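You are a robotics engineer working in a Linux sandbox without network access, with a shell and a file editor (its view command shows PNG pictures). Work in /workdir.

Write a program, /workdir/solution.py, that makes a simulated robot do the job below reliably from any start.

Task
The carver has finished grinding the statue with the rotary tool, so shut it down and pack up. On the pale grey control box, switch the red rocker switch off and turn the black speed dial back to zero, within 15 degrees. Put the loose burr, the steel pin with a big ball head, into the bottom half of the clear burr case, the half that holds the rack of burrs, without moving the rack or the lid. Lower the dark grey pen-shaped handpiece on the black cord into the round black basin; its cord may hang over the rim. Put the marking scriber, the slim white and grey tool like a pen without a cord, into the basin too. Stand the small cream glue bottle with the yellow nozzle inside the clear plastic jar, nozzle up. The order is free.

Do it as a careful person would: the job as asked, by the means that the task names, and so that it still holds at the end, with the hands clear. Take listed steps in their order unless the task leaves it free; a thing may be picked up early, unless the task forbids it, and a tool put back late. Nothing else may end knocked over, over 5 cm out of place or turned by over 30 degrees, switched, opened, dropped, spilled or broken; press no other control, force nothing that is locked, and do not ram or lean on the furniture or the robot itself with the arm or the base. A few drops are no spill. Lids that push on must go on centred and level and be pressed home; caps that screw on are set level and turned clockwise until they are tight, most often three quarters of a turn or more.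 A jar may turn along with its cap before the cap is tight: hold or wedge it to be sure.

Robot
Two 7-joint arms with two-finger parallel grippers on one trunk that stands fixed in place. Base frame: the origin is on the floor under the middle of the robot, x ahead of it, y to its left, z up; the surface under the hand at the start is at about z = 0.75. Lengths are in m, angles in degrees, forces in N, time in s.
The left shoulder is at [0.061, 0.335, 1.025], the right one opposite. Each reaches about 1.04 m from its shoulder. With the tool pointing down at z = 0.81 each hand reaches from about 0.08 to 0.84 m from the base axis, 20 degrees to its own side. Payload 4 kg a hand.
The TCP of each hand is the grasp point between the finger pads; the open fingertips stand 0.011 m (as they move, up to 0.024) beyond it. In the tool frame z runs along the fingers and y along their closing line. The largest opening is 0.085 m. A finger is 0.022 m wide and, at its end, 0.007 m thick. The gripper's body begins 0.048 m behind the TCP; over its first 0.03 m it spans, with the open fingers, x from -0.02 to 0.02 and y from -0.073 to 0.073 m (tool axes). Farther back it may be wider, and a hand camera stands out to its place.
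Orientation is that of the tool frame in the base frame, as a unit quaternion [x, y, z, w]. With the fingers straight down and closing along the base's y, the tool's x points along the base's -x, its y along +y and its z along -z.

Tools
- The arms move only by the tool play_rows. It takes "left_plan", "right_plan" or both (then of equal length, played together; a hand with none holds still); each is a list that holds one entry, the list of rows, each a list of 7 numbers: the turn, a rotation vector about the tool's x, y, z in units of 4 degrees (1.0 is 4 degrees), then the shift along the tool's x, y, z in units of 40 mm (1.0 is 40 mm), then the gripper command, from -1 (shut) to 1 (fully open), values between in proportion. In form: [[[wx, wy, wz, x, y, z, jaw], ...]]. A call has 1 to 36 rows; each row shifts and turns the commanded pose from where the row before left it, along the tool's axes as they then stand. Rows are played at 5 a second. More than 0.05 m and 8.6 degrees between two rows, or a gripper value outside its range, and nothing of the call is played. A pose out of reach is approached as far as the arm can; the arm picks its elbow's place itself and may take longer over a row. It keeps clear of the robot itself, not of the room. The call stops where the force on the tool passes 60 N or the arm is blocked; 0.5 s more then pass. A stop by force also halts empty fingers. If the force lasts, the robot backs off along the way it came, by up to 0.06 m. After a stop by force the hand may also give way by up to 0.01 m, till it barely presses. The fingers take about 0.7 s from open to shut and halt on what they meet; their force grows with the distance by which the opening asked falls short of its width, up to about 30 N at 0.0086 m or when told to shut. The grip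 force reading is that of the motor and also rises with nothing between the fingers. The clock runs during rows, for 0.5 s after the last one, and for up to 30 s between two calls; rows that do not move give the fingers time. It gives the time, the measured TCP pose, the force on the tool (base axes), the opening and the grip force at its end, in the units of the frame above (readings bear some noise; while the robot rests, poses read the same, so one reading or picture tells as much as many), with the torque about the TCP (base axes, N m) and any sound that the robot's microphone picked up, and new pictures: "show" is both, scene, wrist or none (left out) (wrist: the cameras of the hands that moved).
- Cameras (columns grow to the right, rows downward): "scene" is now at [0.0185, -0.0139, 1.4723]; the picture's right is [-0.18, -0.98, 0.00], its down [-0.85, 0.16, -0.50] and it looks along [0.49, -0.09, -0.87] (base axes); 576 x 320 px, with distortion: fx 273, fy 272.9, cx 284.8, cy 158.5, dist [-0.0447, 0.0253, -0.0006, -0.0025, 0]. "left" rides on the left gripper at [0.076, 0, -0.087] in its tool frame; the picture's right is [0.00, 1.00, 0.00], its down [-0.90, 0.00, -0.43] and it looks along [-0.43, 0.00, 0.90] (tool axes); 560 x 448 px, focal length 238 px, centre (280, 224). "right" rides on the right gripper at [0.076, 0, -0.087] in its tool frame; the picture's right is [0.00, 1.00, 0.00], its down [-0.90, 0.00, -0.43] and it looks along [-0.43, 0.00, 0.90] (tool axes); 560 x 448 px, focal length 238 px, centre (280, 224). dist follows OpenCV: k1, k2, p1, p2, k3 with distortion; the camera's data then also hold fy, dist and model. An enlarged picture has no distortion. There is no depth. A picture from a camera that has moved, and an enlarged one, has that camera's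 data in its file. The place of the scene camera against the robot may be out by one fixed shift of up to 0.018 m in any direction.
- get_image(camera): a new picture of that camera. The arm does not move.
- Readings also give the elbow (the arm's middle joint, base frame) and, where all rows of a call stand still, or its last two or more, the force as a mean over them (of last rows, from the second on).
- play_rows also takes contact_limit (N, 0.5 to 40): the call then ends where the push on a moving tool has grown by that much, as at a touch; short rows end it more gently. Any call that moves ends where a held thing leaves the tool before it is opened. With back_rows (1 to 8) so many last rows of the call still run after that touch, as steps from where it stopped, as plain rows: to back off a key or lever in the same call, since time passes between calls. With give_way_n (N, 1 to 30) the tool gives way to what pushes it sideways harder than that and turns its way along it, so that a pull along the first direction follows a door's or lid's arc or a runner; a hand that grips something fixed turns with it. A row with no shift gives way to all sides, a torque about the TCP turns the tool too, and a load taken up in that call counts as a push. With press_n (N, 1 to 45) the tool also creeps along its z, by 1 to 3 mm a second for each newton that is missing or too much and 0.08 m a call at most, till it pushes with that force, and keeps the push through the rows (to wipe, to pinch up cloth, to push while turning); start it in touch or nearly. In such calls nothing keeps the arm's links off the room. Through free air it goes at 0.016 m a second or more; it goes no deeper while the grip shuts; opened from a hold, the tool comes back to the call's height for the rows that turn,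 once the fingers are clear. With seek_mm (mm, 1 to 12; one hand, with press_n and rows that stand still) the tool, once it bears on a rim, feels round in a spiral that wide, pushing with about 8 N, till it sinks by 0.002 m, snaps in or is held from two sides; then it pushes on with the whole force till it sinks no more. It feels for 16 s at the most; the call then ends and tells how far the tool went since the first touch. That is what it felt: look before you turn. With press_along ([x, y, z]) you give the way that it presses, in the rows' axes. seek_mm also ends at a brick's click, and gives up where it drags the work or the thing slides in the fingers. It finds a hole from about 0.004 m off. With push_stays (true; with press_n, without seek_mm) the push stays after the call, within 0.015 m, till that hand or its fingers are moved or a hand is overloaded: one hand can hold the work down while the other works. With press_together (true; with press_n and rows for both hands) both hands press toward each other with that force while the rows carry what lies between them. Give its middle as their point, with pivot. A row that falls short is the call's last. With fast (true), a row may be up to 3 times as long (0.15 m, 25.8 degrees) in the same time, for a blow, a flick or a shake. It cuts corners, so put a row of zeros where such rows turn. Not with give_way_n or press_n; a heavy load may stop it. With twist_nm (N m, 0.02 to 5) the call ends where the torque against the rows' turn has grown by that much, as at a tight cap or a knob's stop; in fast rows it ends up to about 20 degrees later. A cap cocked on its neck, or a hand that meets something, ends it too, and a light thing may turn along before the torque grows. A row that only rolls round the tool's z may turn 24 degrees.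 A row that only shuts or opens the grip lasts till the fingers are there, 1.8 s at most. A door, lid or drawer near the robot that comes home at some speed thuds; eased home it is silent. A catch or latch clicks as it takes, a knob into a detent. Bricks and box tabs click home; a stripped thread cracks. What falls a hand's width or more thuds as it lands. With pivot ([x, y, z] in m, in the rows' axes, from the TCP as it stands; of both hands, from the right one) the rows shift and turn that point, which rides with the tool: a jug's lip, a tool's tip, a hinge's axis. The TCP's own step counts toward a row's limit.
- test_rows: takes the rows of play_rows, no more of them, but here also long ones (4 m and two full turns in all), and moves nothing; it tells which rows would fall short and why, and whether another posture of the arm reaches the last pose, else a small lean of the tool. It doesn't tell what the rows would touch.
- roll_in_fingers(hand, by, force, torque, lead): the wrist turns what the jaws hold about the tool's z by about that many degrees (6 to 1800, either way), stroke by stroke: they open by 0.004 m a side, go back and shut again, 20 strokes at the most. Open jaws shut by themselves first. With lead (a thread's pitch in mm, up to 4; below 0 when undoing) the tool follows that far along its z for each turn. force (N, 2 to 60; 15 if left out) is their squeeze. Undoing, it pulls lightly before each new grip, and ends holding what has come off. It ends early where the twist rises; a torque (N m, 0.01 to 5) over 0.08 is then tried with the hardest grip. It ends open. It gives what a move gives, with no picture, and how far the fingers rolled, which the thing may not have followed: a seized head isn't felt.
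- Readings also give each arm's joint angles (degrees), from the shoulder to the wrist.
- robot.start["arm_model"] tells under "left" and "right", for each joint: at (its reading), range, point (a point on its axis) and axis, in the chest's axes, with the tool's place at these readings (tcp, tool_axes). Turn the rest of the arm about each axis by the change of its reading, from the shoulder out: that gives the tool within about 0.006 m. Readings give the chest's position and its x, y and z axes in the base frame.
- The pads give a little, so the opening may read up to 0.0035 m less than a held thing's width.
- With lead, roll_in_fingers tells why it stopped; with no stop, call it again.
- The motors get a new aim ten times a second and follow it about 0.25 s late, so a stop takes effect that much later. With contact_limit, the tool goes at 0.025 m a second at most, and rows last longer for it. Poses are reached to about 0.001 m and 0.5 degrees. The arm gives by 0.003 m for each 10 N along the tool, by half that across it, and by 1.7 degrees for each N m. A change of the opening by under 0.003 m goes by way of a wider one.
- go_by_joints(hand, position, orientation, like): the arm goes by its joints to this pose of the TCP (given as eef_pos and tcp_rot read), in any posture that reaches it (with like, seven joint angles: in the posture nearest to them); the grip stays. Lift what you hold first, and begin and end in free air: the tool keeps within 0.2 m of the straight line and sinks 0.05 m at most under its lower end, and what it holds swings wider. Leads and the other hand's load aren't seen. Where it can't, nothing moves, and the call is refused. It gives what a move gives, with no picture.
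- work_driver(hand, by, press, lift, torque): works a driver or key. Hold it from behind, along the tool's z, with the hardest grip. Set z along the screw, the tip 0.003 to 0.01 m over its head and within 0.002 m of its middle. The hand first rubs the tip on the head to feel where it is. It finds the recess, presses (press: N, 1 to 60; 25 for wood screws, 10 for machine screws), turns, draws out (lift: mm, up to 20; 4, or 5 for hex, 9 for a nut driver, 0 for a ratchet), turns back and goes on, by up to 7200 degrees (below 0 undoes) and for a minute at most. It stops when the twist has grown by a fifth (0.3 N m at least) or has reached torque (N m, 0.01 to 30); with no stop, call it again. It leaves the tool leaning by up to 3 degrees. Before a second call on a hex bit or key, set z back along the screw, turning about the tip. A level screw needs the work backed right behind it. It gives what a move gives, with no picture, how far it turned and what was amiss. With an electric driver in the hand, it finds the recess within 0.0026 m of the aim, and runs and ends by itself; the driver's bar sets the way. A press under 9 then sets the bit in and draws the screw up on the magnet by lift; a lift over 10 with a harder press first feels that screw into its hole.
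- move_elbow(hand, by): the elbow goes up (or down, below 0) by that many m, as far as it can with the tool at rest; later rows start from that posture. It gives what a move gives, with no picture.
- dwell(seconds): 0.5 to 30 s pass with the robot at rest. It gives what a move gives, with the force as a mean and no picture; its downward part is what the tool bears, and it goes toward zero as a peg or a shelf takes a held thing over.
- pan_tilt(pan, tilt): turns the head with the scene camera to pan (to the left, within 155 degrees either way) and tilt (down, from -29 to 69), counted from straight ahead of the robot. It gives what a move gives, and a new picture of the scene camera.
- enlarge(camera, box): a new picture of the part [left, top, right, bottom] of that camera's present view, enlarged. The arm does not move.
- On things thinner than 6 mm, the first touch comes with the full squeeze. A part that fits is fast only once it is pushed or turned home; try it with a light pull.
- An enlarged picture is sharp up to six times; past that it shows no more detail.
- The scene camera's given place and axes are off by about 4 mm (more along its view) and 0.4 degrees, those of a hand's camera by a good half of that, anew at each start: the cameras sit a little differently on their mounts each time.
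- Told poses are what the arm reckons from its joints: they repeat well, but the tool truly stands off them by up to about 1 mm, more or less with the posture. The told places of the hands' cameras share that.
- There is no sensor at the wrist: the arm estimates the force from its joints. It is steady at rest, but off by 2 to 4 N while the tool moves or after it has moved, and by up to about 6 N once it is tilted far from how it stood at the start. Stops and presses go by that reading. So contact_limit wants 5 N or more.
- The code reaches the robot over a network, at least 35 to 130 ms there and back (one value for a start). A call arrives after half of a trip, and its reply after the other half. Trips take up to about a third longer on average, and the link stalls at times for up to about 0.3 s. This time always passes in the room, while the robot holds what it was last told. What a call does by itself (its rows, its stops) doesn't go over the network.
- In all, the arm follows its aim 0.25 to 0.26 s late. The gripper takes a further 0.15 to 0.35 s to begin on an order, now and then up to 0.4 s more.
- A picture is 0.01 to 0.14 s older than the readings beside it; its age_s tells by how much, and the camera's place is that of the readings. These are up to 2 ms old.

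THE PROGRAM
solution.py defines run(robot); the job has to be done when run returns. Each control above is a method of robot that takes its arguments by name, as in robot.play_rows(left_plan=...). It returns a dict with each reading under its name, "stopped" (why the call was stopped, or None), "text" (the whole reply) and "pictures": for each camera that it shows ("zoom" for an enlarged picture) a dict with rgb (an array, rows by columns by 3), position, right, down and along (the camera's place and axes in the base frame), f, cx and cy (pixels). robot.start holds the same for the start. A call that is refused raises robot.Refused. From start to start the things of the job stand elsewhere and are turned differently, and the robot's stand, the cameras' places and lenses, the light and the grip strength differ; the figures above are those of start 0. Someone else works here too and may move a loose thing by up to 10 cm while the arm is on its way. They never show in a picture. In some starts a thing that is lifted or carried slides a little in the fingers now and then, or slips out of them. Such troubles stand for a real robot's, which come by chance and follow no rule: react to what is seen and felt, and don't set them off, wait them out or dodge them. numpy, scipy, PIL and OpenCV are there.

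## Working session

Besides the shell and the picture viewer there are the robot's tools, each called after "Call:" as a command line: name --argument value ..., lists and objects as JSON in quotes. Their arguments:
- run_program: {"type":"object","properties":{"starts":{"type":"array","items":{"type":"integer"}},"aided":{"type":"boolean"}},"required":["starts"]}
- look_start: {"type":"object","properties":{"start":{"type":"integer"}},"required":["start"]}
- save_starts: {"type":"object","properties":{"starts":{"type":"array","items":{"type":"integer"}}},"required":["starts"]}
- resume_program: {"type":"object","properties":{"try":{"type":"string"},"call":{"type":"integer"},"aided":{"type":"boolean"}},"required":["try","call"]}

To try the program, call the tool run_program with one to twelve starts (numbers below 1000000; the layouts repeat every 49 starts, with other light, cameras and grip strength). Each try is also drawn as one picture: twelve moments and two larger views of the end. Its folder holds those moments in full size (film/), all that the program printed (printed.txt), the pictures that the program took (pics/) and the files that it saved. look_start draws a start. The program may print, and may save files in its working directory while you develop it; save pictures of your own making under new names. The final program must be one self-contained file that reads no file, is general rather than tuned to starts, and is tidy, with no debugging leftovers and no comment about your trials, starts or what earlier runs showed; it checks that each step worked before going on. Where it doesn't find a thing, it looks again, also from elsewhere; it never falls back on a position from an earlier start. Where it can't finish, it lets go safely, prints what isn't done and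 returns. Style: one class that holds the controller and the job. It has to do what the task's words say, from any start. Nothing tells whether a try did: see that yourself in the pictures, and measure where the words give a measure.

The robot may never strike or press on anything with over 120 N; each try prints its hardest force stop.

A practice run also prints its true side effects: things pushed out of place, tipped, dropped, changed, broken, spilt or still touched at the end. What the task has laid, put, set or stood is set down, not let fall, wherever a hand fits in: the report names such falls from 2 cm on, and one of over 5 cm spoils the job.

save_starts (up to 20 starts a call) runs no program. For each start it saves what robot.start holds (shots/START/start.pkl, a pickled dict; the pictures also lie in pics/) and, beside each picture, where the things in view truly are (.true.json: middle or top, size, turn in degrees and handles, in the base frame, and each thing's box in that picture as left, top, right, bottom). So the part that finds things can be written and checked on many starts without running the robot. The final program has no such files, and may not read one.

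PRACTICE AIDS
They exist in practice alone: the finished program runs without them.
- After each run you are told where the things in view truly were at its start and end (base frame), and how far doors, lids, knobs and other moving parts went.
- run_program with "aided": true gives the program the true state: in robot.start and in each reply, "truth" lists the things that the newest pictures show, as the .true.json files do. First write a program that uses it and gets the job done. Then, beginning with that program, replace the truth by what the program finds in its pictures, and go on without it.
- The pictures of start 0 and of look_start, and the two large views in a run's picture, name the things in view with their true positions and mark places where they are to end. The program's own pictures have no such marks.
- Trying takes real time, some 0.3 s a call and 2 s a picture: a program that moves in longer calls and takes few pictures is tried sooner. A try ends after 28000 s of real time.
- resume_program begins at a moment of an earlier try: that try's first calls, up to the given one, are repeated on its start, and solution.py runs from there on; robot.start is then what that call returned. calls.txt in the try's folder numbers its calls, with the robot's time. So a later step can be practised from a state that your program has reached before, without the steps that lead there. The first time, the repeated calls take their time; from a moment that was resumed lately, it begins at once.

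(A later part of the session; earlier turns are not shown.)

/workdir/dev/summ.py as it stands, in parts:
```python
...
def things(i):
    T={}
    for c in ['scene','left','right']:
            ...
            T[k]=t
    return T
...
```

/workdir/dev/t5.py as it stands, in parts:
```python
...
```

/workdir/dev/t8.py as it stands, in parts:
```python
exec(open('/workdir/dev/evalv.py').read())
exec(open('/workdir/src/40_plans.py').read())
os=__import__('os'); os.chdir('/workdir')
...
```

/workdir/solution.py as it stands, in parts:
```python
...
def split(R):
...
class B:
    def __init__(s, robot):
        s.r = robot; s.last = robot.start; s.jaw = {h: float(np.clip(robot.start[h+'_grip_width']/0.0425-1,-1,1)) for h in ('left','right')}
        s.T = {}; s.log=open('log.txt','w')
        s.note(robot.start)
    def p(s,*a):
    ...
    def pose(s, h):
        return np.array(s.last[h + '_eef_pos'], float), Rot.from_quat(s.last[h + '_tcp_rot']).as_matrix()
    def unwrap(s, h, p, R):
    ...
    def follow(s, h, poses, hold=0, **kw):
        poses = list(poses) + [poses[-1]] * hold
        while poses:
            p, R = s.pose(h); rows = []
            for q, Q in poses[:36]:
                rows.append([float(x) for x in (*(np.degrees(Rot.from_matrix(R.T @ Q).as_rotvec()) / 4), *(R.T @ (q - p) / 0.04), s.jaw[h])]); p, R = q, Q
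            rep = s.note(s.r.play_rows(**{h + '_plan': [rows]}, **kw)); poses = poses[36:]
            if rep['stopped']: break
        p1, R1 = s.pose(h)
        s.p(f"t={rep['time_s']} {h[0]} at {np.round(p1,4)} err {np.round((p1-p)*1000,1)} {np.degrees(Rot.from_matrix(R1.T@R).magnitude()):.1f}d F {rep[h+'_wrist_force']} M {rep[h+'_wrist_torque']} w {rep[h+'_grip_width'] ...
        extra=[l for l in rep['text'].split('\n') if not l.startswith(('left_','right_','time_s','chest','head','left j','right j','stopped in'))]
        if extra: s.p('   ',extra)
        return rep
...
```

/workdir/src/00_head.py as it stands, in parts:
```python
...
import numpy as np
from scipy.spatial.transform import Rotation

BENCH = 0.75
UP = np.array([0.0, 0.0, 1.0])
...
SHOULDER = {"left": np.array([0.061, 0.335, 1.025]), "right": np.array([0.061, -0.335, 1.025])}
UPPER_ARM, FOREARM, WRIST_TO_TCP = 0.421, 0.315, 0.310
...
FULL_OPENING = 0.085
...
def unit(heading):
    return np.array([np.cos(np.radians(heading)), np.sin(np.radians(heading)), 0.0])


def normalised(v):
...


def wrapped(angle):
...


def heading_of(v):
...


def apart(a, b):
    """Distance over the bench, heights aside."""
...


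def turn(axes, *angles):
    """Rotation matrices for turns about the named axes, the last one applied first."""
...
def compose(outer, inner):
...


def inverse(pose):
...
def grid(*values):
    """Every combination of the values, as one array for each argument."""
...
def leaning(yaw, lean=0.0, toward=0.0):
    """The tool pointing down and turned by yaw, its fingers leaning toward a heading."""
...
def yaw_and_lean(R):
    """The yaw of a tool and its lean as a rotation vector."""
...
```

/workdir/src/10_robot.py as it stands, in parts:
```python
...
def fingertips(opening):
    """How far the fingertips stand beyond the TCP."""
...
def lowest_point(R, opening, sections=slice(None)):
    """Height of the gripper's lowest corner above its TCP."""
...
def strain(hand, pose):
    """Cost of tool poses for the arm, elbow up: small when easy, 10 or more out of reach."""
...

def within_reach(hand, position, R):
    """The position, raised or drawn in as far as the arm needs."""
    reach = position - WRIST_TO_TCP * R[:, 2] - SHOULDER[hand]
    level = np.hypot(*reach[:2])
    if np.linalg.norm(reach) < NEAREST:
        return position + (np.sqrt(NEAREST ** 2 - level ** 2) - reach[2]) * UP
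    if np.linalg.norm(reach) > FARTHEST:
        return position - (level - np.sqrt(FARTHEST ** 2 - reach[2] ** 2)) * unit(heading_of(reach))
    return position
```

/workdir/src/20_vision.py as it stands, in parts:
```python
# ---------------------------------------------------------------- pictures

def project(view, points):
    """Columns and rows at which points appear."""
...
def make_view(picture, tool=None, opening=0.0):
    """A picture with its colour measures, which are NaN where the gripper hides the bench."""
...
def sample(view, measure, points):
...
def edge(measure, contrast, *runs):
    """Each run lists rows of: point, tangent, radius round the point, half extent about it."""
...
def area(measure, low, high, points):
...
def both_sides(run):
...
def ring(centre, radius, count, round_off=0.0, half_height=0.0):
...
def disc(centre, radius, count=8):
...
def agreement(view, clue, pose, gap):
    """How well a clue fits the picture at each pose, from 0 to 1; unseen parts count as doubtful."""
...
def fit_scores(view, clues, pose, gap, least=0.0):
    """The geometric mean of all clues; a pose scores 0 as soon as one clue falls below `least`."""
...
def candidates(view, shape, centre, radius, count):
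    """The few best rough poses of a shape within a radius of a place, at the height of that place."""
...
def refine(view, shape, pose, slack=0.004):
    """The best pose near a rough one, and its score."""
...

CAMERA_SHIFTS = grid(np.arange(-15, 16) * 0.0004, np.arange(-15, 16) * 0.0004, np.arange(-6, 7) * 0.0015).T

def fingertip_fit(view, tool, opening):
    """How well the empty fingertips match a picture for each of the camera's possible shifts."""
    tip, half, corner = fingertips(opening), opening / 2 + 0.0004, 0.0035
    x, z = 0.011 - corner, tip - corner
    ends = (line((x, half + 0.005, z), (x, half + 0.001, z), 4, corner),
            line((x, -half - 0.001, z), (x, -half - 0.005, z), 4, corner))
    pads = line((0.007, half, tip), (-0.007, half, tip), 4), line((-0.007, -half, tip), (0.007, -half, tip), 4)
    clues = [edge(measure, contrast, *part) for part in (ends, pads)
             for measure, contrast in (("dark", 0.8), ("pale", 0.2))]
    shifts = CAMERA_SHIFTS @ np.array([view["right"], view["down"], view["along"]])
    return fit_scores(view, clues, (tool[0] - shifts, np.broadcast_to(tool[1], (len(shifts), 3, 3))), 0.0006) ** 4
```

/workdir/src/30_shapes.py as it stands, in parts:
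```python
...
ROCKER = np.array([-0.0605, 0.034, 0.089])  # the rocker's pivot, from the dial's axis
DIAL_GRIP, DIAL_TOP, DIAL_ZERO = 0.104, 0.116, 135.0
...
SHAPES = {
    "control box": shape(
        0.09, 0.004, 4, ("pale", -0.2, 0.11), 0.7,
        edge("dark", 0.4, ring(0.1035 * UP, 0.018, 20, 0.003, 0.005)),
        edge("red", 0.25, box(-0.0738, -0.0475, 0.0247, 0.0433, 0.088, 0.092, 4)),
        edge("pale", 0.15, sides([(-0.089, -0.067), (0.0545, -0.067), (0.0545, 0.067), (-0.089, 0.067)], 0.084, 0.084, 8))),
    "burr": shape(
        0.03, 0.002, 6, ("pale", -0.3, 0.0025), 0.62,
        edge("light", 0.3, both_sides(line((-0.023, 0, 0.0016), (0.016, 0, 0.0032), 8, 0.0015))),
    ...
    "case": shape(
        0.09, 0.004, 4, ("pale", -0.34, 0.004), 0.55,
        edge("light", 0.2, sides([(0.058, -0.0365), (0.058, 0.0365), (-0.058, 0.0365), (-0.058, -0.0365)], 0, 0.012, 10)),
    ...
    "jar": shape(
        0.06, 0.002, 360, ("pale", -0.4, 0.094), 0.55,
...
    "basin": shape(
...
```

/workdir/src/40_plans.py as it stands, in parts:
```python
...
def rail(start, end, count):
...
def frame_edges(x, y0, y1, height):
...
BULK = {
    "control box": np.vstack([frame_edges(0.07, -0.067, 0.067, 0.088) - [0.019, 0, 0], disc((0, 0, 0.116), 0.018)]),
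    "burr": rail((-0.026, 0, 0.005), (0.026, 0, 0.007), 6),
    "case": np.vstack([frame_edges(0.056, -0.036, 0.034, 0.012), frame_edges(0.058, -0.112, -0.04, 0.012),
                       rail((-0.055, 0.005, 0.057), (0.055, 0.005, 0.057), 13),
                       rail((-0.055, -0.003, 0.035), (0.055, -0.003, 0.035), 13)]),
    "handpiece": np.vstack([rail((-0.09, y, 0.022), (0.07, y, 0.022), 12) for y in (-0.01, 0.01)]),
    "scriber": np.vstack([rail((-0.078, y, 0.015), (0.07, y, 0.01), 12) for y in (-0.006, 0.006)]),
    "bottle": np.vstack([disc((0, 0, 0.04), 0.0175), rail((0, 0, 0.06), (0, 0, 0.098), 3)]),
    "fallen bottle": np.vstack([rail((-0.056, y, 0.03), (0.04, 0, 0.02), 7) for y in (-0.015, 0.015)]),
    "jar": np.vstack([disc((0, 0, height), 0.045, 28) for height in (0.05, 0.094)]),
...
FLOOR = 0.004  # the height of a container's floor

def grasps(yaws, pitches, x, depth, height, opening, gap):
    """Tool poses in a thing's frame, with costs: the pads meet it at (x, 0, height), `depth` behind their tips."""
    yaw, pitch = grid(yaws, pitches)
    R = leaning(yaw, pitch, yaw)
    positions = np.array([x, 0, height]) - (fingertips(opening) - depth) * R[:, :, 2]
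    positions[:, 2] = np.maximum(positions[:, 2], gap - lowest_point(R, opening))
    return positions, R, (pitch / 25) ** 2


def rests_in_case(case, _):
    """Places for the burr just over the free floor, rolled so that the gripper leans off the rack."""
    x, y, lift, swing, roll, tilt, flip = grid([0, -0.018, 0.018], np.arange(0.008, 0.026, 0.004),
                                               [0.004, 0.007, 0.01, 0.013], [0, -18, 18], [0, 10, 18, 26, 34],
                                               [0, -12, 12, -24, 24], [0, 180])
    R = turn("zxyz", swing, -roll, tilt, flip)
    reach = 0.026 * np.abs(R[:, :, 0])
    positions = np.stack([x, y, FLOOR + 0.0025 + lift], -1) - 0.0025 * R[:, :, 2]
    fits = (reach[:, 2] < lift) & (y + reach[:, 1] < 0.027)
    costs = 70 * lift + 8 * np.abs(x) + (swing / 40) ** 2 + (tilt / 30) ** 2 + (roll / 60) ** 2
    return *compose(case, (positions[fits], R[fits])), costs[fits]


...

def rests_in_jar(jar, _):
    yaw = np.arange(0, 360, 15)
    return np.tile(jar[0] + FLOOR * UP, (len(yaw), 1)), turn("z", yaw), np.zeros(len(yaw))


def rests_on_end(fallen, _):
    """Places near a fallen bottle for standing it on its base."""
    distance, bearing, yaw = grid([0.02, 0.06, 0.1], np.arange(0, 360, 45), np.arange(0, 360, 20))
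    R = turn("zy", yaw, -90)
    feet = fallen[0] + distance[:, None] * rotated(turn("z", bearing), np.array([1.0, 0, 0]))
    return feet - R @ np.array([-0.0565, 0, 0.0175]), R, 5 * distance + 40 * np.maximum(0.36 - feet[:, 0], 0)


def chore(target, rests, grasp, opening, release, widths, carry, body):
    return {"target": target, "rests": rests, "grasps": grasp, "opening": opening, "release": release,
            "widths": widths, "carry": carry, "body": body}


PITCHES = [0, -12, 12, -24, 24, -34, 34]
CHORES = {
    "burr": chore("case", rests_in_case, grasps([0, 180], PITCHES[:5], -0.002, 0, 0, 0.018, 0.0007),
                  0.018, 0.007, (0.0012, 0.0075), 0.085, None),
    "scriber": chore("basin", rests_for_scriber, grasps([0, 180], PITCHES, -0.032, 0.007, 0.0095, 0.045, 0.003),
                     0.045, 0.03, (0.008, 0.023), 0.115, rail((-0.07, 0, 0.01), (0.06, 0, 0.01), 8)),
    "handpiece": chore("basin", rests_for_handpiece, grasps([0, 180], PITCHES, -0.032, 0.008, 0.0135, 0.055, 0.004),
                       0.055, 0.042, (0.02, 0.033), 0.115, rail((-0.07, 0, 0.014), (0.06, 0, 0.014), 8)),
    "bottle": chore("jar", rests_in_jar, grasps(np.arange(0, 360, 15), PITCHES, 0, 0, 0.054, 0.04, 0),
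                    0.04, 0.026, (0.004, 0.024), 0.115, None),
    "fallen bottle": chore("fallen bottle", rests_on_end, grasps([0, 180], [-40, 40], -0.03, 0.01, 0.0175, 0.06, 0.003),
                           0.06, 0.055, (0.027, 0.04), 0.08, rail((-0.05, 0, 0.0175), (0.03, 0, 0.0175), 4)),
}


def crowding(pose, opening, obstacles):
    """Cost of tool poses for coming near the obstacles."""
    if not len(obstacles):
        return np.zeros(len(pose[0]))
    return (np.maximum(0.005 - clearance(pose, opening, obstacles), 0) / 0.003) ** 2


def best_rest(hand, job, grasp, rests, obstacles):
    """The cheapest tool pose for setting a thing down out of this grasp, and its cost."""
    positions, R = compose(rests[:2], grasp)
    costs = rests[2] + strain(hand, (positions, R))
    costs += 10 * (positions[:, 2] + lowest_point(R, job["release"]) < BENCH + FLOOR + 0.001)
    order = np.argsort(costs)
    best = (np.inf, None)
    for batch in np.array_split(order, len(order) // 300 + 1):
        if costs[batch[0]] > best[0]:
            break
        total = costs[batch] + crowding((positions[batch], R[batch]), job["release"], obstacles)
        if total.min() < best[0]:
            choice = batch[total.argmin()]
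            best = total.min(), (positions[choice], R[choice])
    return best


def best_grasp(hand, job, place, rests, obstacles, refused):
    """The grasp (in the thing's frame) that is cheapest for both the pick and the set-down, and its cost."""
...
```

View /workdir/view/a.png

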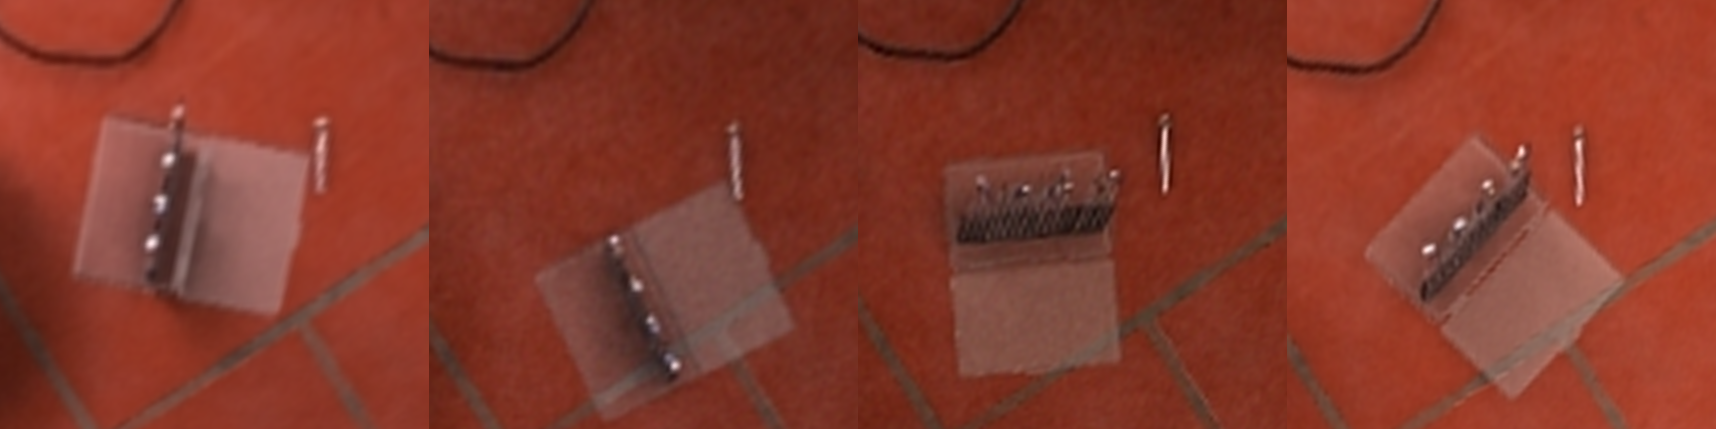

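```bash
cd /workdir; python3 - <<'EOF'
s=open('src/40_plans.py').read()
a=s.index('def grasps('); b=s.index('def rests_in_case')
s=s[:a]+'''def grasps(yaws, pitches, lengthwise, sideways, height, depth, opening, gap):
    """Tool poses in a thing's frame, with costs. The pads meet it at `height`, `depth` behind their tips."""
    yaw, pitch, x, y = grid(yaws, pitches, lengthwise, sideways)
    R = leaning(yaw, pitch, yaw)
    positions = np.stack([x, y, height + 0 * x], -1) - (fingertips(opening) - depth) * R[:, :, 2]
    positions[:, 2] = np.maximum(positions[:, 2], gap - lowest_point(R, opening))
    return positions, R, (pitch / 25) ** 2 + 60 * np.abs(x - lengthwise[0]) + 200 * np.abs(y)


def centred(grasp):
    """The grasp once the fingers have pushed the thing to their middle."""
    position, R = grasp
    return position - (position @ R[:, 1]) * R[:, 1], R


'''+s[b:]
a=s.index('def rests_in_jar'); b=s.index('def chore(')
s=s[:a]+'''def rests_in_jar(jar, _):
    yaw, distance, bearing = grid(np.arange(0, 360, 15), [0, 0.005, 0.01], np.arange(0, 360, 45))
    return jar[0] + FLOOR * UP + distance[:, None] * unit(bearing), turn("z", yaw), 60 * distance


def rests_on_bench(fallen, _):
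    """Places near a fallen bottle for standing it up or, at a price, laying it down more handily."""
    distance, bearing, yaw, standing = grid([0.02, 0.07, 0.12], np.arange(0, 360, 45), np.arange(0, 360, 20), [1, 0])
    R = turn("zy", yaw, -90 * standing)
    spots = fallen[0] + distance[:, None] * unit(bearing)
    positions = spots - standing[:, None] * (R @ np.array([-0.0565, 0, 0.0175]))
    costs = 5 * distance + 40 * np.maximum(0.36 - spots[:, 0], 0)
    return positions, R, costs + (1 - standing) * (8 + (wrapped(yaw - 180) / 40) ** 2)


'''+s[b:]
a=s.index('PITCHES ='); b=s.index('def crowding')
s=s[:a]+'''PITCHES = [0, -12, 12, -24, 24, -34, 34]
CHORES = {
    "burr": chore(
        "case", rests_in_case,
        grasps([0, 180], PITCHES[:5], [-0.002, 0.005, -0.011], [0, -0.003, 0.003], 0, 0, 0.014, 0.0003),
        opening=0.014, release=0.007, widths=(0.0012, 0.0075), carry=0.085, body=None),
    "scriber": chore(
        "basin", rests_for_scriber, grasps([0, 180], PITCHES, [-0.032], [0, -0.007, 0.007], 0.0095, 0.007, 0.045, 0.003),
        opening=0.045, release=0.03, widths=(0.008, 0.023), carry=0.115, body=rail((-0.07, 0, 0.01), (0.06, 0, 0.01), 8)),
    "handpiece": chore(
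        "basin", rests_for_handpiece, grasps([0, 180], PITCHES, [-0.034], [0, -0.007, 0.007], 0.0135, 0.008, 0.055, 0.004),
        opening=0.055, release=0.042, widths=(0.02, 0.033), carry=0.115, body=rail((-0.07, 0, 0.014), (0.06, 0, 0.014), 8)),
    "bottle": chore(
        "jar", rests_in_jar, grasps(np.arange(0, 360, 15), [0, -9, 9, -18, 18, -27, 27], [0], [0], 0.054, 0, 0.04, 0),
        opening=0.04, release=0.026, widths=(0.004, 0.024), carry=0.115, body=None),
    "fallen bottle": chore(
        "fallen bottle", rests_on_bench, grasps([0, 180], [0, -25, 25, -40, 40], [-0.03], [0], 0.0175, 0.01, 0.06, 0.003),
        opening=0.06, release=0.055, widths=(0.027, 0.04), carry=0.08, body=rail((-0.05, 0, 0.0175), (0.03, 0, 0.0175), 4)),
}


'''+s[b:]
s=s.replace('''    positions, R = compose(rests[:2], grasp)
    costs = rests[2] + strain(hand, (positions, R))
''','''    positions, R = compose(rests[:2], centred(grasp))
    costs = rests[2] + strain(hand, (positions, R)) + 100 * (R[:, 2, 2] > -0.35)
''')
s=s.replace('''def best_rest(''','''def free_rests(job, rests, others):
    """The rests, made dearer where the thing itself would lie against other things."""
    positions, R, costs = rests
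    if job["body"] is None or not len(others):
        return rests
    body = positions[:, None] + job["body"] @ np.swapaxes(R, 1, 2)
    nearest = cKDTree(others[:, :2]).query(body[..., :2])[0].min(1)
    return positions, R, costs + (np.maximum(0.03 - nearest, 0) / 0.008) ** 2


def best_rest(''')
s=s.replace("frame_edges(0.058, -0.112, -0.04, 0.012)","frame_edges(0.058, -0.112, -0.04, 0.01)")
open('src/40_plans.py','w').write(s)
s=open('src/00_head.py').read()
s=s.replace('''    return np.array([np.cos(np.radians(heading)), np.sin(np.radians(heading)), 0.0])''','''    angle = np.radians(heading)
    return np.stack([np.cos(angle), np.sin(angle), 0 * angle], -1)''')
s=s.replace("from scipy.spatial.transform","from scipy.spatial import cKDTree\nfrom scipy.spatial.transform")
open('src/00_head.py','w').write(s)
s=open('src/20_vision.py').read()
s=s.replace('''    shifts = CAMERA_SHIFTS @ np.array([view["right"], view["down"], view["along"]])
    return fit_scores(view, clues, (tool[0] - shifts, np.broadcast_to(tool[1], (len(shifts), 3, 3))), 0.0006) ** 4
''','''    around = [(0.02, side * (half + y), tip) for side in (-1, 1) for y in (-0.006, 0, 0.006)]
    backdrop = agreement(view, area("red", 0.1, 0.25, around), (tool[0][None], tool[1][None]), 0)[0]
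    shifts = CAMERA_SHIFTS @ np.array([view["right"], view["down"], view["along"]])
    poses = tool[0] - shifts, np.broadcast_to(tool[1], (len(shifts), 3, 3))
    return (backdrop * fit_scores(view, clues, poses, 0.0006)) ** 4
''')
s=s.rstrip()+'''


def pointer_heading(view, box_pose):
    """Where the dial's white line points, in the control box's frame."""
    headings, dx, dy = grid(np.arange(0, 360, 2), *[np.linspace(-0.0015, 0.0015, 3)] * 2)
    centres = np.stack([dx, dy, DIAL_TOP + 0 * dx], -1)[:, None]
    spokes = centres + np.linspace(0.004, 0.013, 8)[:, None] * unit(headings)[:, None]
    light = np.nan_to_num(sample(view, "light", box_pose[0] + spokes @ box_pose[1].T)).mean(1)
    weights = np.maximum(light - 0.5 * (light.max() + np.median(light)), 0)
    return heading_of(weights @ unit(headings))


def display_lit(view, box_pose):
    """Whether the green figures shine on the control box's front."""
    y, z = grid(np.arange(-0.06, 0.06, 0.001), np.arange(0.01, 0.075, 0.001))
    front = box_pose[0] + np.stack([0 * y - 0.092, y, z], -1) @ box_pose[1].T
    return np.mean((sample(view, "pale", front) > 0.15) & (sample(view, "light", front) > 5.0)) > 0.003


'''
open('src/20_vision.py','w').write(s)
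s=open('src/30_shapes.py').read()
s=s.replace('''        0.06, 0.002, 360, ("pale", -0.4, 0.094), 0.55,
        edge("light", 0.25, both_sides(ring(0.0935 * UP, 0.0396, 36, 0.0013))),
        edge("pale", 0.05, ring(0.002 * UP, 0.0355, 36))),''','''        0.06, 0.002, 360, ("pale", -0.4, 0.094), 0.62,
        edge("light", 0.25, ring(0.0935 * UP, 0.0396, 36, 0.0013)),
        edge("light", 0.2, both_sides(ring(0.0935 * UP, 0.0396, 36, 0.0013))[36:]),
        edge("pale", 0.06, ring(0.0935 * UP, 0.0396, 36, 0.0013))),''')
s=s.replace('("pale", -0.3, 0.0025), 0.62','("pale", -0.3, 0.0025), 0.87').replace('("pale", -0.34, 0.004), 0.55','("pale", -0.34, 0.004), 0.76')
s=s.replace('("pale", -0.2, 0.11), 0.7','("pale", -0.2, 0.11), 0.68')
open('src/30_shapes.py','w').write(s)
EOF
cat > src/50_job.py <<'EOF'
# ---------------------------------------------------------------- the job

# Places from which to search the bench: hand, TCP, lean away from the robot. The first two of each
# hand take in most of it.
LOOKOUTS = [("right", (0.36, -0.25, 1.05), 0), ("right", (0.66, -0.28, 1.03), 25),
            ("left", (0.38, 0.28, 1.08), 0), ("left", (0.60, 0.22, 1.06), 10),
            ("right", (0.44, -0.42, 1.02), 0), ("left", (0.40, 0.06, 1.06), 0),
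            ("left", (0.36, 0.50, 1.05), 0), ("right", (0.52, -0.12, 1.04), 10),
            ("right", (0.34, -0.55, 1.05), 0), ("left", (0.56, 0.36, 1.10), 0)]
FIRST_LOOKOUT = {"case": 0, "burr": 0, "control box": 1, "basin": 2, "jar": 2, "bottle": 2,
                 "fallen bottle": 2, "scriber": 3, "handpiece": 3}
PARKED = {"left": np.array([0.36, 0.46, 1.07]), "right": np.array([0.36, -0.50, 1.07])}
CRUISE = 0.93  # TCP height from which an empty hand may travel
ATTEMPTS = 5


class PackUp:
    """Drives the two arms through the job and checks each step. Mishaps raise RuntimeError."""

    def __init__(self, robot):
        self.robot = robot
        self.readings = dict(robot.start)
        self.opening = {hand: FULL_OPENING for hand in SHOULDER}
        self.finger_fit = {hand: -np.linalg.norm(CAMERA_SHIFTS, axis=1) for hand in SHOULDER}
        self.holding = {hand: None for hand in SHOULDER}
        self.places = {}
        self.refused = {name: [] for name in CHORES}

    # ------------------------------------------------------------ moving

    def pose(self, hand):
        return (np.array(self.readings[hand + "_eef_pos"], float),
                Rotation.from_quat(self.readings[hand + "_tcp_rot"]).as_matrix())

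    def width(self, hand):
        return self.readings[hand + "_grip_width"]

    def play(self, hand, poses, **options):
        """Leads the tool through the poses, one row each; tells why it was stopped, if it was."""
        jaw = float(np.clip(2 * self.opening[hand] / FULL_OPENING - 1, -1, 1))
        for first in range(0, len(poses), 36):
            rows, (position, R) = [], self.pose(hand)
            for target, turned in poses[first:first + 36]:
                spin = np.degrees(Rotation.from_matrix(R.T @ turned).as_rotvec())
                rows.append([*map(float, spin / 4), *map(float, (target - position) @ R / 0.04), jaw])
                position, R = target, turned
            reply = self.robot.play_rows(**{hand + "_plan": [rows]}, **options)
            self.readings.update(reply)
            if reply["stopped"]:
                return reply["stopped"]
        return None

    def path(self, hand, corners, step):
        """Poses along straight stretches, turning the way that keeps the last joint off its stop."""
        position, R = self.pose(hand)
        yaw, lean = yaw_and_lean(R)
        roll = self.readings[hand + "_joint angles"][6] * (1 if hand == "right" else -1)
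        easy = bearing_of_wrist(hand, (position, R)) + 180 + roll
        yaw, poses = easy + wrapped(yaw - easy), []
        for target, turned in corners:
            target = within_reach(hand, target, turned)
            new_yaw, new_lean = yaw_and_lean(turned)
            easy = bearing_of_wrist(hand, (target, turned)) + 180
            near = abs(wrapped(new_yaw - yaw)) < 20
            new_yaw = yaw + wrapped(new_yaw - yaw) if near else easy + wrapped(new_yaw - easy)
            angle = np.hypot(new_yaw - yaw, np.degrees(np.linalg.norm(new_lean - lean)))
            count = int(np.ceil(max(np.linalg.norm(target - position) / step, angle / 7, 1e-6)))
            for part in np.arange(1, count + 1) / count:
                R = Rotation.from_rotvec(lean + part * (new_lean - lean)).as_matrix() @ leaning(yaw + part * (new_yaw - yaw))
                place = within_reach(hand, position + part * (target - position), R)
                before = poses[-1][0] if poses else self.pose(hand)[0]
                pieces = int(np.linalg.norm(place - before) / 0.048) + 1
                poses += [(before + (place - before) * k / pieces, R) for k in range(1, pieces + 1)]
            position, yaw, lean = target, new_yaw, new_lean
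        return poses

    def move(self, hand, *corners, step=0.04, **options):
        poses = self.path(hand, corners, step)
        stopped = self.play(hand, poses + poses[-1:], **options)
        self.check_hold(hand)
        return stopped

    def shift(self, hand, offset, **options):
        position, R = self.pose(hand)
        return self.move(hand, (position + offset, R), **options)

    def travel(self, hand, goal, height=CRUISE, step=0.04):
        """Goes to a pose over the top of the things on the bench."""
        def raised(position, R):
            return np.append(position[:2], max(position[2], height)), R

        here = self.pose(hand)
        corners = [goal] if apart(here[0], goal[0]) < 0.03 else [raised(*here), raised(*goal), goal]
        stopped = self.move(hand, *corners, step=step)
        if stopped:
            raise RuntimeError(f"the {hand} arm was stopped on its way")

    def feel_toward(self, hand, goal, step, limit=6):
        """Creeps toward a pose until something resists twice over; tells how far short it ended."""
        short = np.inf
        for _ in range(4):
            stopped = self.move(hand, goal, step=step, contact_limit=limit)
            before, short = short, np.linalg.norm(self.pose(hand)[0] - goal[0])
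            if not stopped or short < 0.012 or before - short < 0.003:
                break
        return short

    def set_opening(self, hand, opening):
        self.opening[hand] = opening
        self.play(hand, [self.pose(hand)] * 2)

    def check_hold(self, hand):
        name = self.holding[hand]
        if name and not CHORES[name]["widths"][0] < self.width(hand) < CHORES[name]["widths"][1]:
            raise RuntimeError(f"the {name} isn't in the fingers")

    def park(self, hand):
        if apart(self.pose(hand)[0], PARKED[hand]) > 0.02:
            self.travel(hand, (PARKED[hand], leaning(180)))

    def make_room(self, hand):
        self.park("left" if hand == "right" else "right")

    # ------------------------------------------------------------ seeing

    def view_of(self, hand, picture):
        """A picture with the camera's place corrected by where it has seen the fingertips."""
        shift = CAMERA_SHIFTS[np.argmax(self.finger_fit[hand])]
        position = picture["position"] + shift @ np.array([picture["right"], picture["down"], picture["along"]])
        return make_view({**picture, "position": position}, self.pose(hand), self.width(hand))

    def look(self, hand):
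        reply = self.robot.get_image(camera=hand)
        self.readings.update(reply)
        picture = reply["pictures"][hand]
        if not self.holding[hand] and self.width(hand) > 0.01:
            self.finger_fit[hand] += fingertip_fit(make_view(picture), self.pose(hand), self.width(hand))
        return self.view_of(hand, picture)

    def close_up(self, hand, view, points):
        """An enlargement of the part of a view that shows the points."""
        columns, rows = project(view, points)
        height, width = view["rgb"].shape[:2]
        half = np.clip(max(np.ptp(columns), np.ptp(rows) * width / height) * 0.62 + 8, width / 12, width / 2)
        if half > 0.36 * width:
            return view
        half = np.array([half, half * height / width])
        middle = np.clip([(columns.min() + columns.max()) / 2, (rows.min() + rows.max()) / 2], half, [width, height] - half)
        reply = self.robot.enlarge(camera=hand, box=[int(round(v)) for v in (*(middle - half), *(middle + half))])
        return self.view_of(hand, reply["pictures"]["zoom"])

    def spot(self, hand, view, name, centre, radius):
        """Seeks a thing round a place in a view; gives its pose and the picture that shows it, or None."""
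        shape = SHAPES[name]
        rough = [best_fit(view, shape, pose) for pose in candidates(view, shape, centre, radius, 5)]
        for pose, score in sorted(rough, key=lambda fit: -fit[1])[:3]:
            if score > shape["mark"] - 0.08:
                points = np.vstack([clue["rows"][:, :3] for clue in shape["clues"]])
                closer = self.close_up(hand, view, pose[0] + points @ pose[1].T)
                pose, score = best_fit(closer, shape, pose)
                if score > shape["mark"]:
                    return pose, closer
        return None

    def search(self, lookout, names):
        """Looks down from a lookout and notes the places of those of the things that it shows."""
        hand, position, lean = lookout
        self.make_room(hand)
        self.opening[hand] = FULL_OPENING
        self.travel(hand, (np.array(position), leaning(180, lean)))
        view = self.look(hand)
        for name in names:
            found = self.spot(hand, view, name, np.append(view["position"][:2], BENCH), 0.32)
            if found:
                self.places[name] = found[0]

    def survey(self):
        for number in (2, 3, 0, 1):
            self.search(LOOKOUTS[number], [name for name, first in FIRST_LOOKOUT.items()
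                                           if first == number and name != "fallen bottle"])

    def find(self, *names, near=None):
        """Searches the bench, nearest lookout first, until one of the things is seen; gives its name."""
        near = LOOKOUTS[FIRST_LOOKOUT[names[0]]][1] if near is None else near
        lookouts = sorted(LOOKOUTS, key=lambda lookout: apart(lookout[1], near))
        while not any(name in self.places for name in names):
            if not lookouts:
                raise RuntimeError(f"the {names[0]} can't be found")
            self.search(lookouts.pop(0), names)
        return next(name for name in names if name in self.places)

    def spot_again(self, hand, name, radius=0.13):
        """Takes a new look at a thing from where the hand is; gives the picture, or None if it's gone."""
        centre = np.append(self.places[name][0][:2], BENCH)
        found = self.spot(hand, self.look(hand), name, centre, radius)
        if found:
            self.places[name] = found[0]
        return found and found[1]

    # ------------------------------------------------------------ the control box

    def inspect_box(self, back):
        """Looks at the control box from `back` in front of its dial, or else from near there."""
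        self.find("control box")
        self.make_room("right")
        for offset in ([-back, -0.01, 0.2], [-back - 0.02, 0.04, 0.24], [-back, -0.06, 0.24]):
            position, R = compose(self.places["control box"], (np.array(offset), leaning(180, 25)))
            self.travel("right", (position, R))
            view = self.spot_again("right", "control box")
            if view:
                return view
        del self.places["control box"]
        raise RuntimeError("the control box isn't where it was")

    def is_off(self):
        return not display_lit(self.inspect_box(0.19), self.places["control box"])

    def press_rocker(self):
        """Presses the rocker's near end down with the edge of the shut fingertips."""
        self.opening["right"] = 0.0
        self.inspect_box(0.07)
        options = []
        for lean in (15, 25, 35):
            R = leaning(180, lean)
            tip = ROCKER + [-0.008, 0, 0] - R @ np.array([-0.010, 0, 0.0235])
            options.append(compose(self.places["control box"], (tip, R)))
        position, R = min(options, key=lambda pose: strain("right", pose) + abs(pose[1][2, 2] + 0.9))
        self.move("right", (position + 0.06 * UP, R), (position + 0.025 * UP, R))
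        self.move("right", (position, R), step=0.002, contact_limit=8)
        self.shift("right", 0.05 * UP)

    def dial_setting(self):
        """How far the dial stands from zero."""
        self.opening["right"] = 0.055
        view = self.inspect_box(0.05)
        box_pose = self.places["control box"]
        view = self.close_up("right", self.look("right"), box_pose[0] + disc((0, 0, DIAL_TOP), 0.022))
        return (DIAL_ZERO - pointer_heading(view, box_pose) + 45) % 360 - 45

    def is_at_zero(self):
        self.setting = self.dial_setting()
        return abs(self.setting) < 8

    def turn_dial(self):
        """Turns the dial counter-clockwise, stroke by stroke, until it meets its stop."""
        def stroke(lean, middle):
            R = leaning(180 + middle + swings, lean, middle + swings)
            pads = (DIAL_GRIP + 0.0002 * max(lean - 25, 0)) * UP
            return compose(self.places["control box"], (pads - 0.014 * R[:, :, 2], R))

        swings = np.arange(-30, 31, 3)
        choice = min(itertools.product((20, 25, 30, 35), (0, -10, 10, -20, 20)),
                     key=lambda option: strain("right", stroke(*option)).max() + 0.01 * option[0])
        poses = list(zip(*stroke(*choice)))
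        position, R = poses[0]
        for _ in range(int(self.setting + 15) // int(np.ptp(swings)) + 1):
            self.move("right", (position + 0.04 * UP, R))
            if self.feel_toward("right", (position, R), 0.006, limit=8) > 0.005:
                raise RuntimeError("the fingers didn't get round the dial")
            self.set_opening("right", 0.03)
            if not 0.033 < self.width("right") < 0.042:
                raise RuntimeError("the fingers missed the dial")
            at_stop = self.play("right", poses[1:], twist_nm=0.4)
            self.set_opening("right", 0.055)
            self.shift("right", 0.04 * UP)
            if at_stop:
                return

    # ------------------------------------------------------------ packing

    def bulk(self, *left_out):
        points = [position + BULK[name] @ R.T for name, (position, R) in self.places.items() if name not in left_out]
        return np.vstack(points + [np.empty((0, 3))])

    def rests(self, name):
        job = CHORES[name]
        place = self.places[job["target"]]
        cord = heading_of(self.places.get("control box", (place[0] + unit(0),))[0] - place[0])
        return free_rests(job, job["rests"](place, cord), self.bulk(name, job["target"]))

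    def plan_grasp(self, name, hands):
        plans = {hand: best_grasp(hand, CHORES[name], self.places[name], self.rests(name), self.bulk(name),
                                  self.refused[name]) for hand in hands}
        usual = LOOKOUTS[FIRST_LOOKOUT[name]][0]
        hand = min(plans, key=lambda hand: plans[hand][0] + 2 * (hand != usual))
        if plans[hand][0] > 40:
            raise RuntimeError(f"the {name} can't be got at")
        return hand, plans[hand][1]

    def hover_over(self, name):
        """Brings an open hand over a thing until a fresh look shows it there; gives hand and grasp."""
        for _ in range(4):
            hand, grasp = self.plan_grasp(name, SHOULDER)
            position, R = compose(self.places[name], grasp)
            self.make_room(hand)
            self.opening[hand] = CHORES[name]["opening"]
            self.travel(hand, (position - 0.12 * R[:, 2], R))
            if not self.spot_again(hand, name):
                del self.places[name]
                raise RuntimeError(f"the {name} isn't where it was")
            now, turned = compose(self.places[name], grasp)
            if apart(now, position) < 0.008 and np.linalg.norm(turned - R) < 0.2:
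                return hand, grasp
        raise RuntimeError(f"the {name} keeps moving")

    def pick(self, name):
        """Takes a thing off the bench; gives the hand and the grasp."""
        job = CHORES[name]
        hand, grasp = self.hover_over(name)
        position, R = compose(self.places[name], grasp)
        self.move(hand, (position - 0.08 * R[:, 2], R), step=0.02)
        on_bench = name == "burr"
        goal = position - 0.003 * on_bench * UP
        self.feel_toward(hand, (position - 0.012 * R[:, 2], R), 0.008)
        if self.feel_toward(hand, (goal, R), 0.003, limit=5) > 0.006:
            self.refused[name].append(grasp[1])
            raise RuntimeError(f"something is in the way of taking the {name}")
        self.set_opening(hand, 0.0)
        self.holding[hand] = name
        grasp = centred(compose(inverse(self.places[name]), self.pose(hand)))
        self.shift(hand, job["carry"] * UP, step=0.015)
        return hand, grasp

    def set_down(self, hand, name, grasp):
        """Carries the held thing to its place, lowers it until it rests and lets go."""
        job, target = CHORES[name], CHORES[name]["target"]
        height = self.pose(hand)[0][2]
        for _ in range(3):
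            position, R = best_rest(hand, job, grasp, self.rests(name), self.bulk(name))[1]
            before = self.places[target][0]
            aside = np.append(position[:2] - 0.05 * normalised(R[:2, 0]), height + 0.02)
            self.travel(hand, (aside, R), height, step=0.025)
            if target == name or self.spot_again(hand, target) and apart(self.places[target][0], before) < 0.02:
                break
        else:
            raise RuntimeError(f"the {target} isn't where it was")
        position, R = best_rest(hand, job, grasp, self.rests(name), self.bulk(name))[1]
        hovering = name == "burr"
        way_in = R[:, 2] / -R[2, 2] if hovering else -UP
        self.move(hand, (position - max(height - position[2], 0.06) * way_in, R), step=0.025)
        self.feel_toward(hand, (position - 0.02 * way_in, R), 0.008)
        short = self.feel_toward(hand, (position + (0 if hovering else 0.015) * way_in, R), 0.003, limit=5)
        self.holding[hand] = None
        self.set_opening(hand, job["release"])
        self.places[name] = compose(self.pose(hand), inverse(grasp))
        self.shift(hand, -0.1 * way_in, step=0.012)

    def stow(self, name):
        self.find(CHORES[name]["target"])
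        self.find(name)
        self.set_down(*(lambda hand, grasp: (hand, name, grasp))(*self.pick(name)))

    def recover(self):
        for hand in SHOULDER:
            self.holding[hand] = None

    def run(self):
        self.survey()
        for _ in range(3):
            if self.is_off():
                break
            self.press_rocker()
        for _ in range(3):
            if self.is_at_zero():
                break
            self.turn_dial()
        for name in ("burr", "scriber", "handpiece", "bottle"):
            for _ in range(3):
                try:
                    self.stow(name)
                    self.after(name)
                    break
                except (RuntimeError, self.robot.Refused) as trouble:
                    print(trouble)
                    self.recover()
                    self.places.pop(name, None)
        self.park("left")
        self.park("right")

    def after(self, name):
        hand = LOOKOUTS[FIRST_LOOKOUT[name]][0]
        target = self.places[CHORES[name]["target"]]
        self.opening[hand] = 0.06
        self.travel(hand, (np.append(target[0][:2] - [0.04, 0], 0.96), leaning(180)))
        self.spot_again(hand, CHORES[name]["target"])


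def run(robot):
    PackUp(robot).run()
EOF
python3 - <<'EOF'
s=open('/workdir/src/10_robot.py').read()
s=s.replace('''def within_reach(''','''def bearing_of_wrist(hand, pose):
    return heading_of(pose[0] - WRIST_TO_TCP * pose[1][:, 2] - SHOULDER[hand])


def within_reach(''')
open('/workdir/src/10_robot.py','w').write(s)
s=open('/workdir/src/20_vision.py').read()
s=s.replace('''CAMERA_SHIFTS =''','''def best_fit(view, shape, pose):
    """Refines a pose, end for end as well; gives the better result and its score."""
    flips = [0, 180] if shape["turn"] < 360 else [0]
    return max((refine(view, shape, (pose[0], turn("z", flip) @ pose[1])) for flip in flips), key=lambda fit: fit[1])


CAMERA_SHIFTS =''')
open('/workdir/src/20_vision.py','w').write(s)
EOF
cat > dev/debug.py <<'EOF'


# ---- DEV ONLY
import time as _t, pickle as _pk, traceback as _tb
_log = open('log.txt', 'w'); _T = {}; _seen = []; _t0 = _t.time()
_NAME={'control box':'speed dial','burr':'round burr','case':'burr case_top','handpiece':'rotary handpiece','scriber':'marking scriber','bottle':'glue bottle','fallen bottle':'glue bottle','jar':'plastic jar','basin':'black rubber basin_top'}
def _p(*a): print(*a, file=_log, flush=True)
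def _note(rep):
    for t in rep.get('truth') or []: _T[t['name'] + ('_top' if 'top' in t else '')] = t
class _Proxy:
    def __init__(s, r): s._r = r; s.start = r.start; s.Refused = r.Refused; s.n = 0; _note(r.start)
    def __getattr__(s, k):
        def f(**kw):
            rep = getattr(s._r, k)(**kw); s.n += 1; _note(rep)
            if k == 'play_rows':
                h = 'left' if 'left_plan' in kw else 'right'; R = Rotation.from_quat(rep[h+'_tcp_rot']).as_matrix(); y, l = yaw_and_lean(R)
                extra = [x for x in rep['text'].split('\n') if not x.startswith(('left_','right_','time_s','chest','head','left j','right j','stopped in'))]
                _p(f"  #{s.n} t={rep['time_s']} {h[0]}{len(kw[h+'_plan'][0])} {np.round(rep[h+'_eef_pos'],4).tolist()} y{y:.0f} l{np.degrees(np.linalg.norm(l)):.0f} F{rep[h+'_wrist_force']} w{rep[h+'_grip_width']} g{rep[h+'_grasp_force']} q{np.round(rep[h+'_joint angles']).astype(int).tolist()}", str(rep['stopped'] or '')[:130], *extra)
            else: _p(f"  #{s.n} {k} {kw}"[:100])
            return rep
        return f
def _wrap(name):
    old = getattr(PackUp, name)
    def new(s, *a, **k):
        _p(f">{name}", *[x for x in a if isinstance(x, (str, int, float))], f"[{_t.time()-_t0:.0f}s]")
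        try: r = old(s, *a, **k)
        except Exception as e:
            _p(f"!{name} {type(e).__name__} {e}"); raise
        if isinstance(r, (bool, float, str, np.bool_)): _p(f"<{name} {r}")
        return r
    setattr(PackUp, name, new)
for _n in [n for n in vars(PackUp) if not n.startswith('_') and n not in ('pose','width','play','path','move','shift','travel','check_hold','view_of','look','close_up','spot','bulk','rests','park','make_room','set_opening','run','search','plan_grasp') and callable(getattr(PackUp,n))]: _wrap(_n)
_old_fit = best_fit; _fits = []
def best_fit(view, shape, pose, *a, **k):
    r = _old_fit(view, shape, pose, *a, **k); _fits.append((view['f'] > 240, r[1], r[0])); return r
_old_spot = PackUp.spot
def _spot(s, hand, view, name, centre, radius, *a, **k):
    _fits.clear(); r = _old_spot(s, hand, view, name, centre, radius, *a, **k)
    t = _T.get(_NAME.get(name.split(' in ')[0])); c = np.array(t.get('centre', t.get('top'))) if t else None
    txt = ' '.join(f"{'z' if z else ''}{sc:.2f}{'*' if t and apart(p[0], c) < 0.012 else ''}" for z, sc, p in _fits)
    _p(f"  SPOT {name} #{s.robot.n} [{txt}]", (f"at {np.round(r[0][0],4).tolist()} h{heading_of(r[0][1][:,0]):.0f}" + (f" err {np.round((r[0][0]-c)[:2]*1000,1).tolist()}" if t else '')) if r else 'NONE', 'cal', np.round(CAMERA_SHIFTS[s.finger_fit[hand].argmax()]*1000,1).tolist())
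    _seen.append(dict(n=s.robot.n, name=name, hand=hand, tool=s.pose(hand), width=s.width(hand), held=s.holding[hand], centre=centre, radius=radius, found=r and r[0], truth=dict(_T), places=dict(s.places),
        pic={k: view[k] for k in ('rgb','position','right','down','along','f','cx','cy')}, zoom=r and {k: r[1][k] for k in ('rgb','position','right','down','along','f','cx','cy')}))
    return r
PackUp.spot = _spot
_run = run
def run(robot):
    try: _run(_Proxy(robot))
    except Exception:
        _p(_tb.format_exc()); print(_tb.format_exc()[-400:])
    _pk.dump(_seen, open('seen.pkl', 'wb'))
EOF
cat > dev/build.sh <<'EOF'
#!/bin/bash
cd /workdir
python3 - "$@" <<'PY'
import glob,sys
s='\n\n\n'.join(open(f).read().strip('\n') for f in sorted(glob.glob('src/*.py')))+'\n'
if 'dev' in sys.argv: s+=open('dev/debug.py').read()
for a in sys.argv[1:]:
    if a.endswith('.py'): s+=open(a).read()
open('solution.py','w').write(s); compile(s,'solution.py','exec'); print(len(s.split('\n')),'lines')
PY
EOF
chmod +x dev/build.sh; dev/build.sh dev; python3 dev/t8.py burr | awk '$4>2.9'; python3 dev/t8.py bottle | awk '$4>1.5'; python3 dev/t5.py jar | cut -c1-100
```

```text
1058 lines
9 1.4s r 3.0 pick y180 l24 s0.0 c85 rest y119 l50 s0.0 c3 at [ 1 19 17] | l 2.5 pick y180 l24 s0.2 c49 rest y126 l28 s0.0 c4 at [ 1 19 17]
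11 1.7s r 3.0 pick y180 l24 s0.0 c56 rest y113 l50 s0.0 c4 at [-17  19  17] | l 2.2 pick y180 l12 s0.3 c41 rest y123 l26 s0.0 c4 at [ 1 19 14]
17 1.1s r 3.0 pick y180 l24 s0.0 c92 rest y-69 l40 s0.2 c3 at [18 19 17] | l 13.7 pick y180 l24 s11.5 c68 rest y96 l28 s0.0 c4 at [ 1 19 17]
21 1.0s r 3.0 pick y180 l24 s0.0 c63 rest y-62 l50 s0.0 c3 at [-1 19 17] | l 2.2 pick y180 l12 s0.3 c51 rest y108 l26 s0.0 c4 at [ 1 19 14]
32 0.1s r 7.4 pick y180 l24 s0.0 c2 rest y167 l22 s0.0 c3 at [ 1 26 13] | l 20.2 pick y0 l24 s11.6 c1 rest y166 l28 s0.0 c4 at [ 1 16 16]
33 2.2s r 3.0 pick y180 l12 s0.0 c74 rest y-62 l30 s0.1 c1 at [17 23 17] | l 1.4 pick y180 l0 s0.1 c72 rest y122 l26 s0.0 c4 at [ 0 19 17]
37 1.1s r 3.1 pick y180 l24 s0.0 c17 rest y89 l50 s0.0 c4 at [-17  19  17] | l 14.5 pick y180 l12 s13.0 c6 rest y99 l26 s0.0 c5 at [ 1 19 17]
38 1.0s r 3.1 pick y180 l24 s0.0 c45 rest y-60 l50 s0.1 c4 at [17 19 17] | l 2.2 pick y180 l12 s0.3 c34 rest y110 l26 s0.0 c4 at [ 1 19 14]
39 1.2s r 3.1 pick y180 l24 s0.0 c26 rest y-65 l50 s0.1 c4 at [17 19 17] | l 2.2 pick y180 l12 s0.3 c16 rest y105 l26 s0.0 c4 at [ 1 19 14]
45 1.0s r 3.0 pick y180 l24 s0.0 c83 rest y-60 l40 s0.2 c3 at [18 19 17] | l 2.2 pick y180 l12 s0.3 c71 rest y108 l26 s0.0 c4 at [ 1 19 14]
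jar C 1 0.3s [*0.89] zoom 0.90 [0.96 0.82 0.94] err [2.5 1.9] 0.0
jar C 2 0.2s [*0.96] zoom 0.97 [1.   0.95 0.97] err [0.8 1.4] 0.0
jar C 4 0.2s [*0.92] zoom 0.95 [0.99 0.93 0.94] err [1.2 0.2] 0.0
jar C 7 0.2s [*0.96] zoom 0.94 [1.   0.82 1.  ] err [ 1.1 -0.8] 0.0
jar C 18 0.3s [*0.96] zoom 0.98 [1.   0.95 0.98] err [1.  0.8] 0.0
jar C 27 0.2s [*0.90] zoom 0.95 [0.99 0.93 0.94] err [-1.5  0.6] 0.0
jar C 40 0.3s [*0.97 0.37] zoom 0.94 [0.93 0.94 0.93] err [ 0.1 -2.3] 0.0
jar C 45 0.2s [*0.90 0.38] zoom 0.93 [0.99 0.86 0.95] err [0.8 0.2] 0.0
jar hjar 1 0.0s [*0.76] zoom 0.83 [0.85 0.8  0.86] err [2.8 1. ] 0.0
jar hjar 2 0.0s [*0.89] zoom 0.91 [0.93 0.92 0.87] err [0.7 1.2] 0.0
jar hjar 4 0.0s [*0.88] zoom 0.92 [0.94 0.89 0.91] err [1.  0.5] 0.0
jar hjar 7 0.0s [*0.91] zoom 0.93 [0.96 0.85 0.98] err [1.2 0.3] 0.0
jar hjar 18 0.1s [*0.92] zoom 0.93 [0.97 0.9  0.91] err [1.7 0.7] 0.0
jar hjar 27 0.0s [*0.89] zoom 0.92 [0.96 0.87 0.95] err [-0.3  1. ] 0.0
jar hjar 40 0.1s [*0.92] zoom 0.94 [0.96 0.9  0.95] err [ 1.  -0.5] 0.0
jar hjar 45 0.0s [*0.81] zoom 0.85 [0.88 0.79 0.87] err [1.2 0.7] 0.0
jar hglue 1 0.0s [] full 0.36 [0.38 0.32 0.38] err [2.2 0. ] 0.0
jar hglue 2 0.0s [*0.91] full 0.91 [0.95 0.91 0.86] err [1.  1.5] 0.0
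jar hglue 4 0.0s [*0.94] full 0.94 [0.98 0.95 0.89] err [ 1.2 -0.7] 0.0
jar hglue 7 0.0s [*0.49] full 0.49 [0.52 0.41 0.53] err [1.3 1.7] 0.0
jar hglue 18 0.0s [*0.91] full 0.91 [0.96 0.93 0.84] err [1.5 1. ] 0.0
jar hglue 27 0.0s [] full 0.35 [0.39 0.32 0.35] err [-2.2  0.3] 0.0
jar hglue 40 0.0s [] full 0.31 [0.32 0.3  0.31] err [-6.5 -6.8] 0.0
jar hglue 45 0.0s [*0.93] full 0.93 [0.99 0.84 0.97] err [0.2 0.7] 0.0
```

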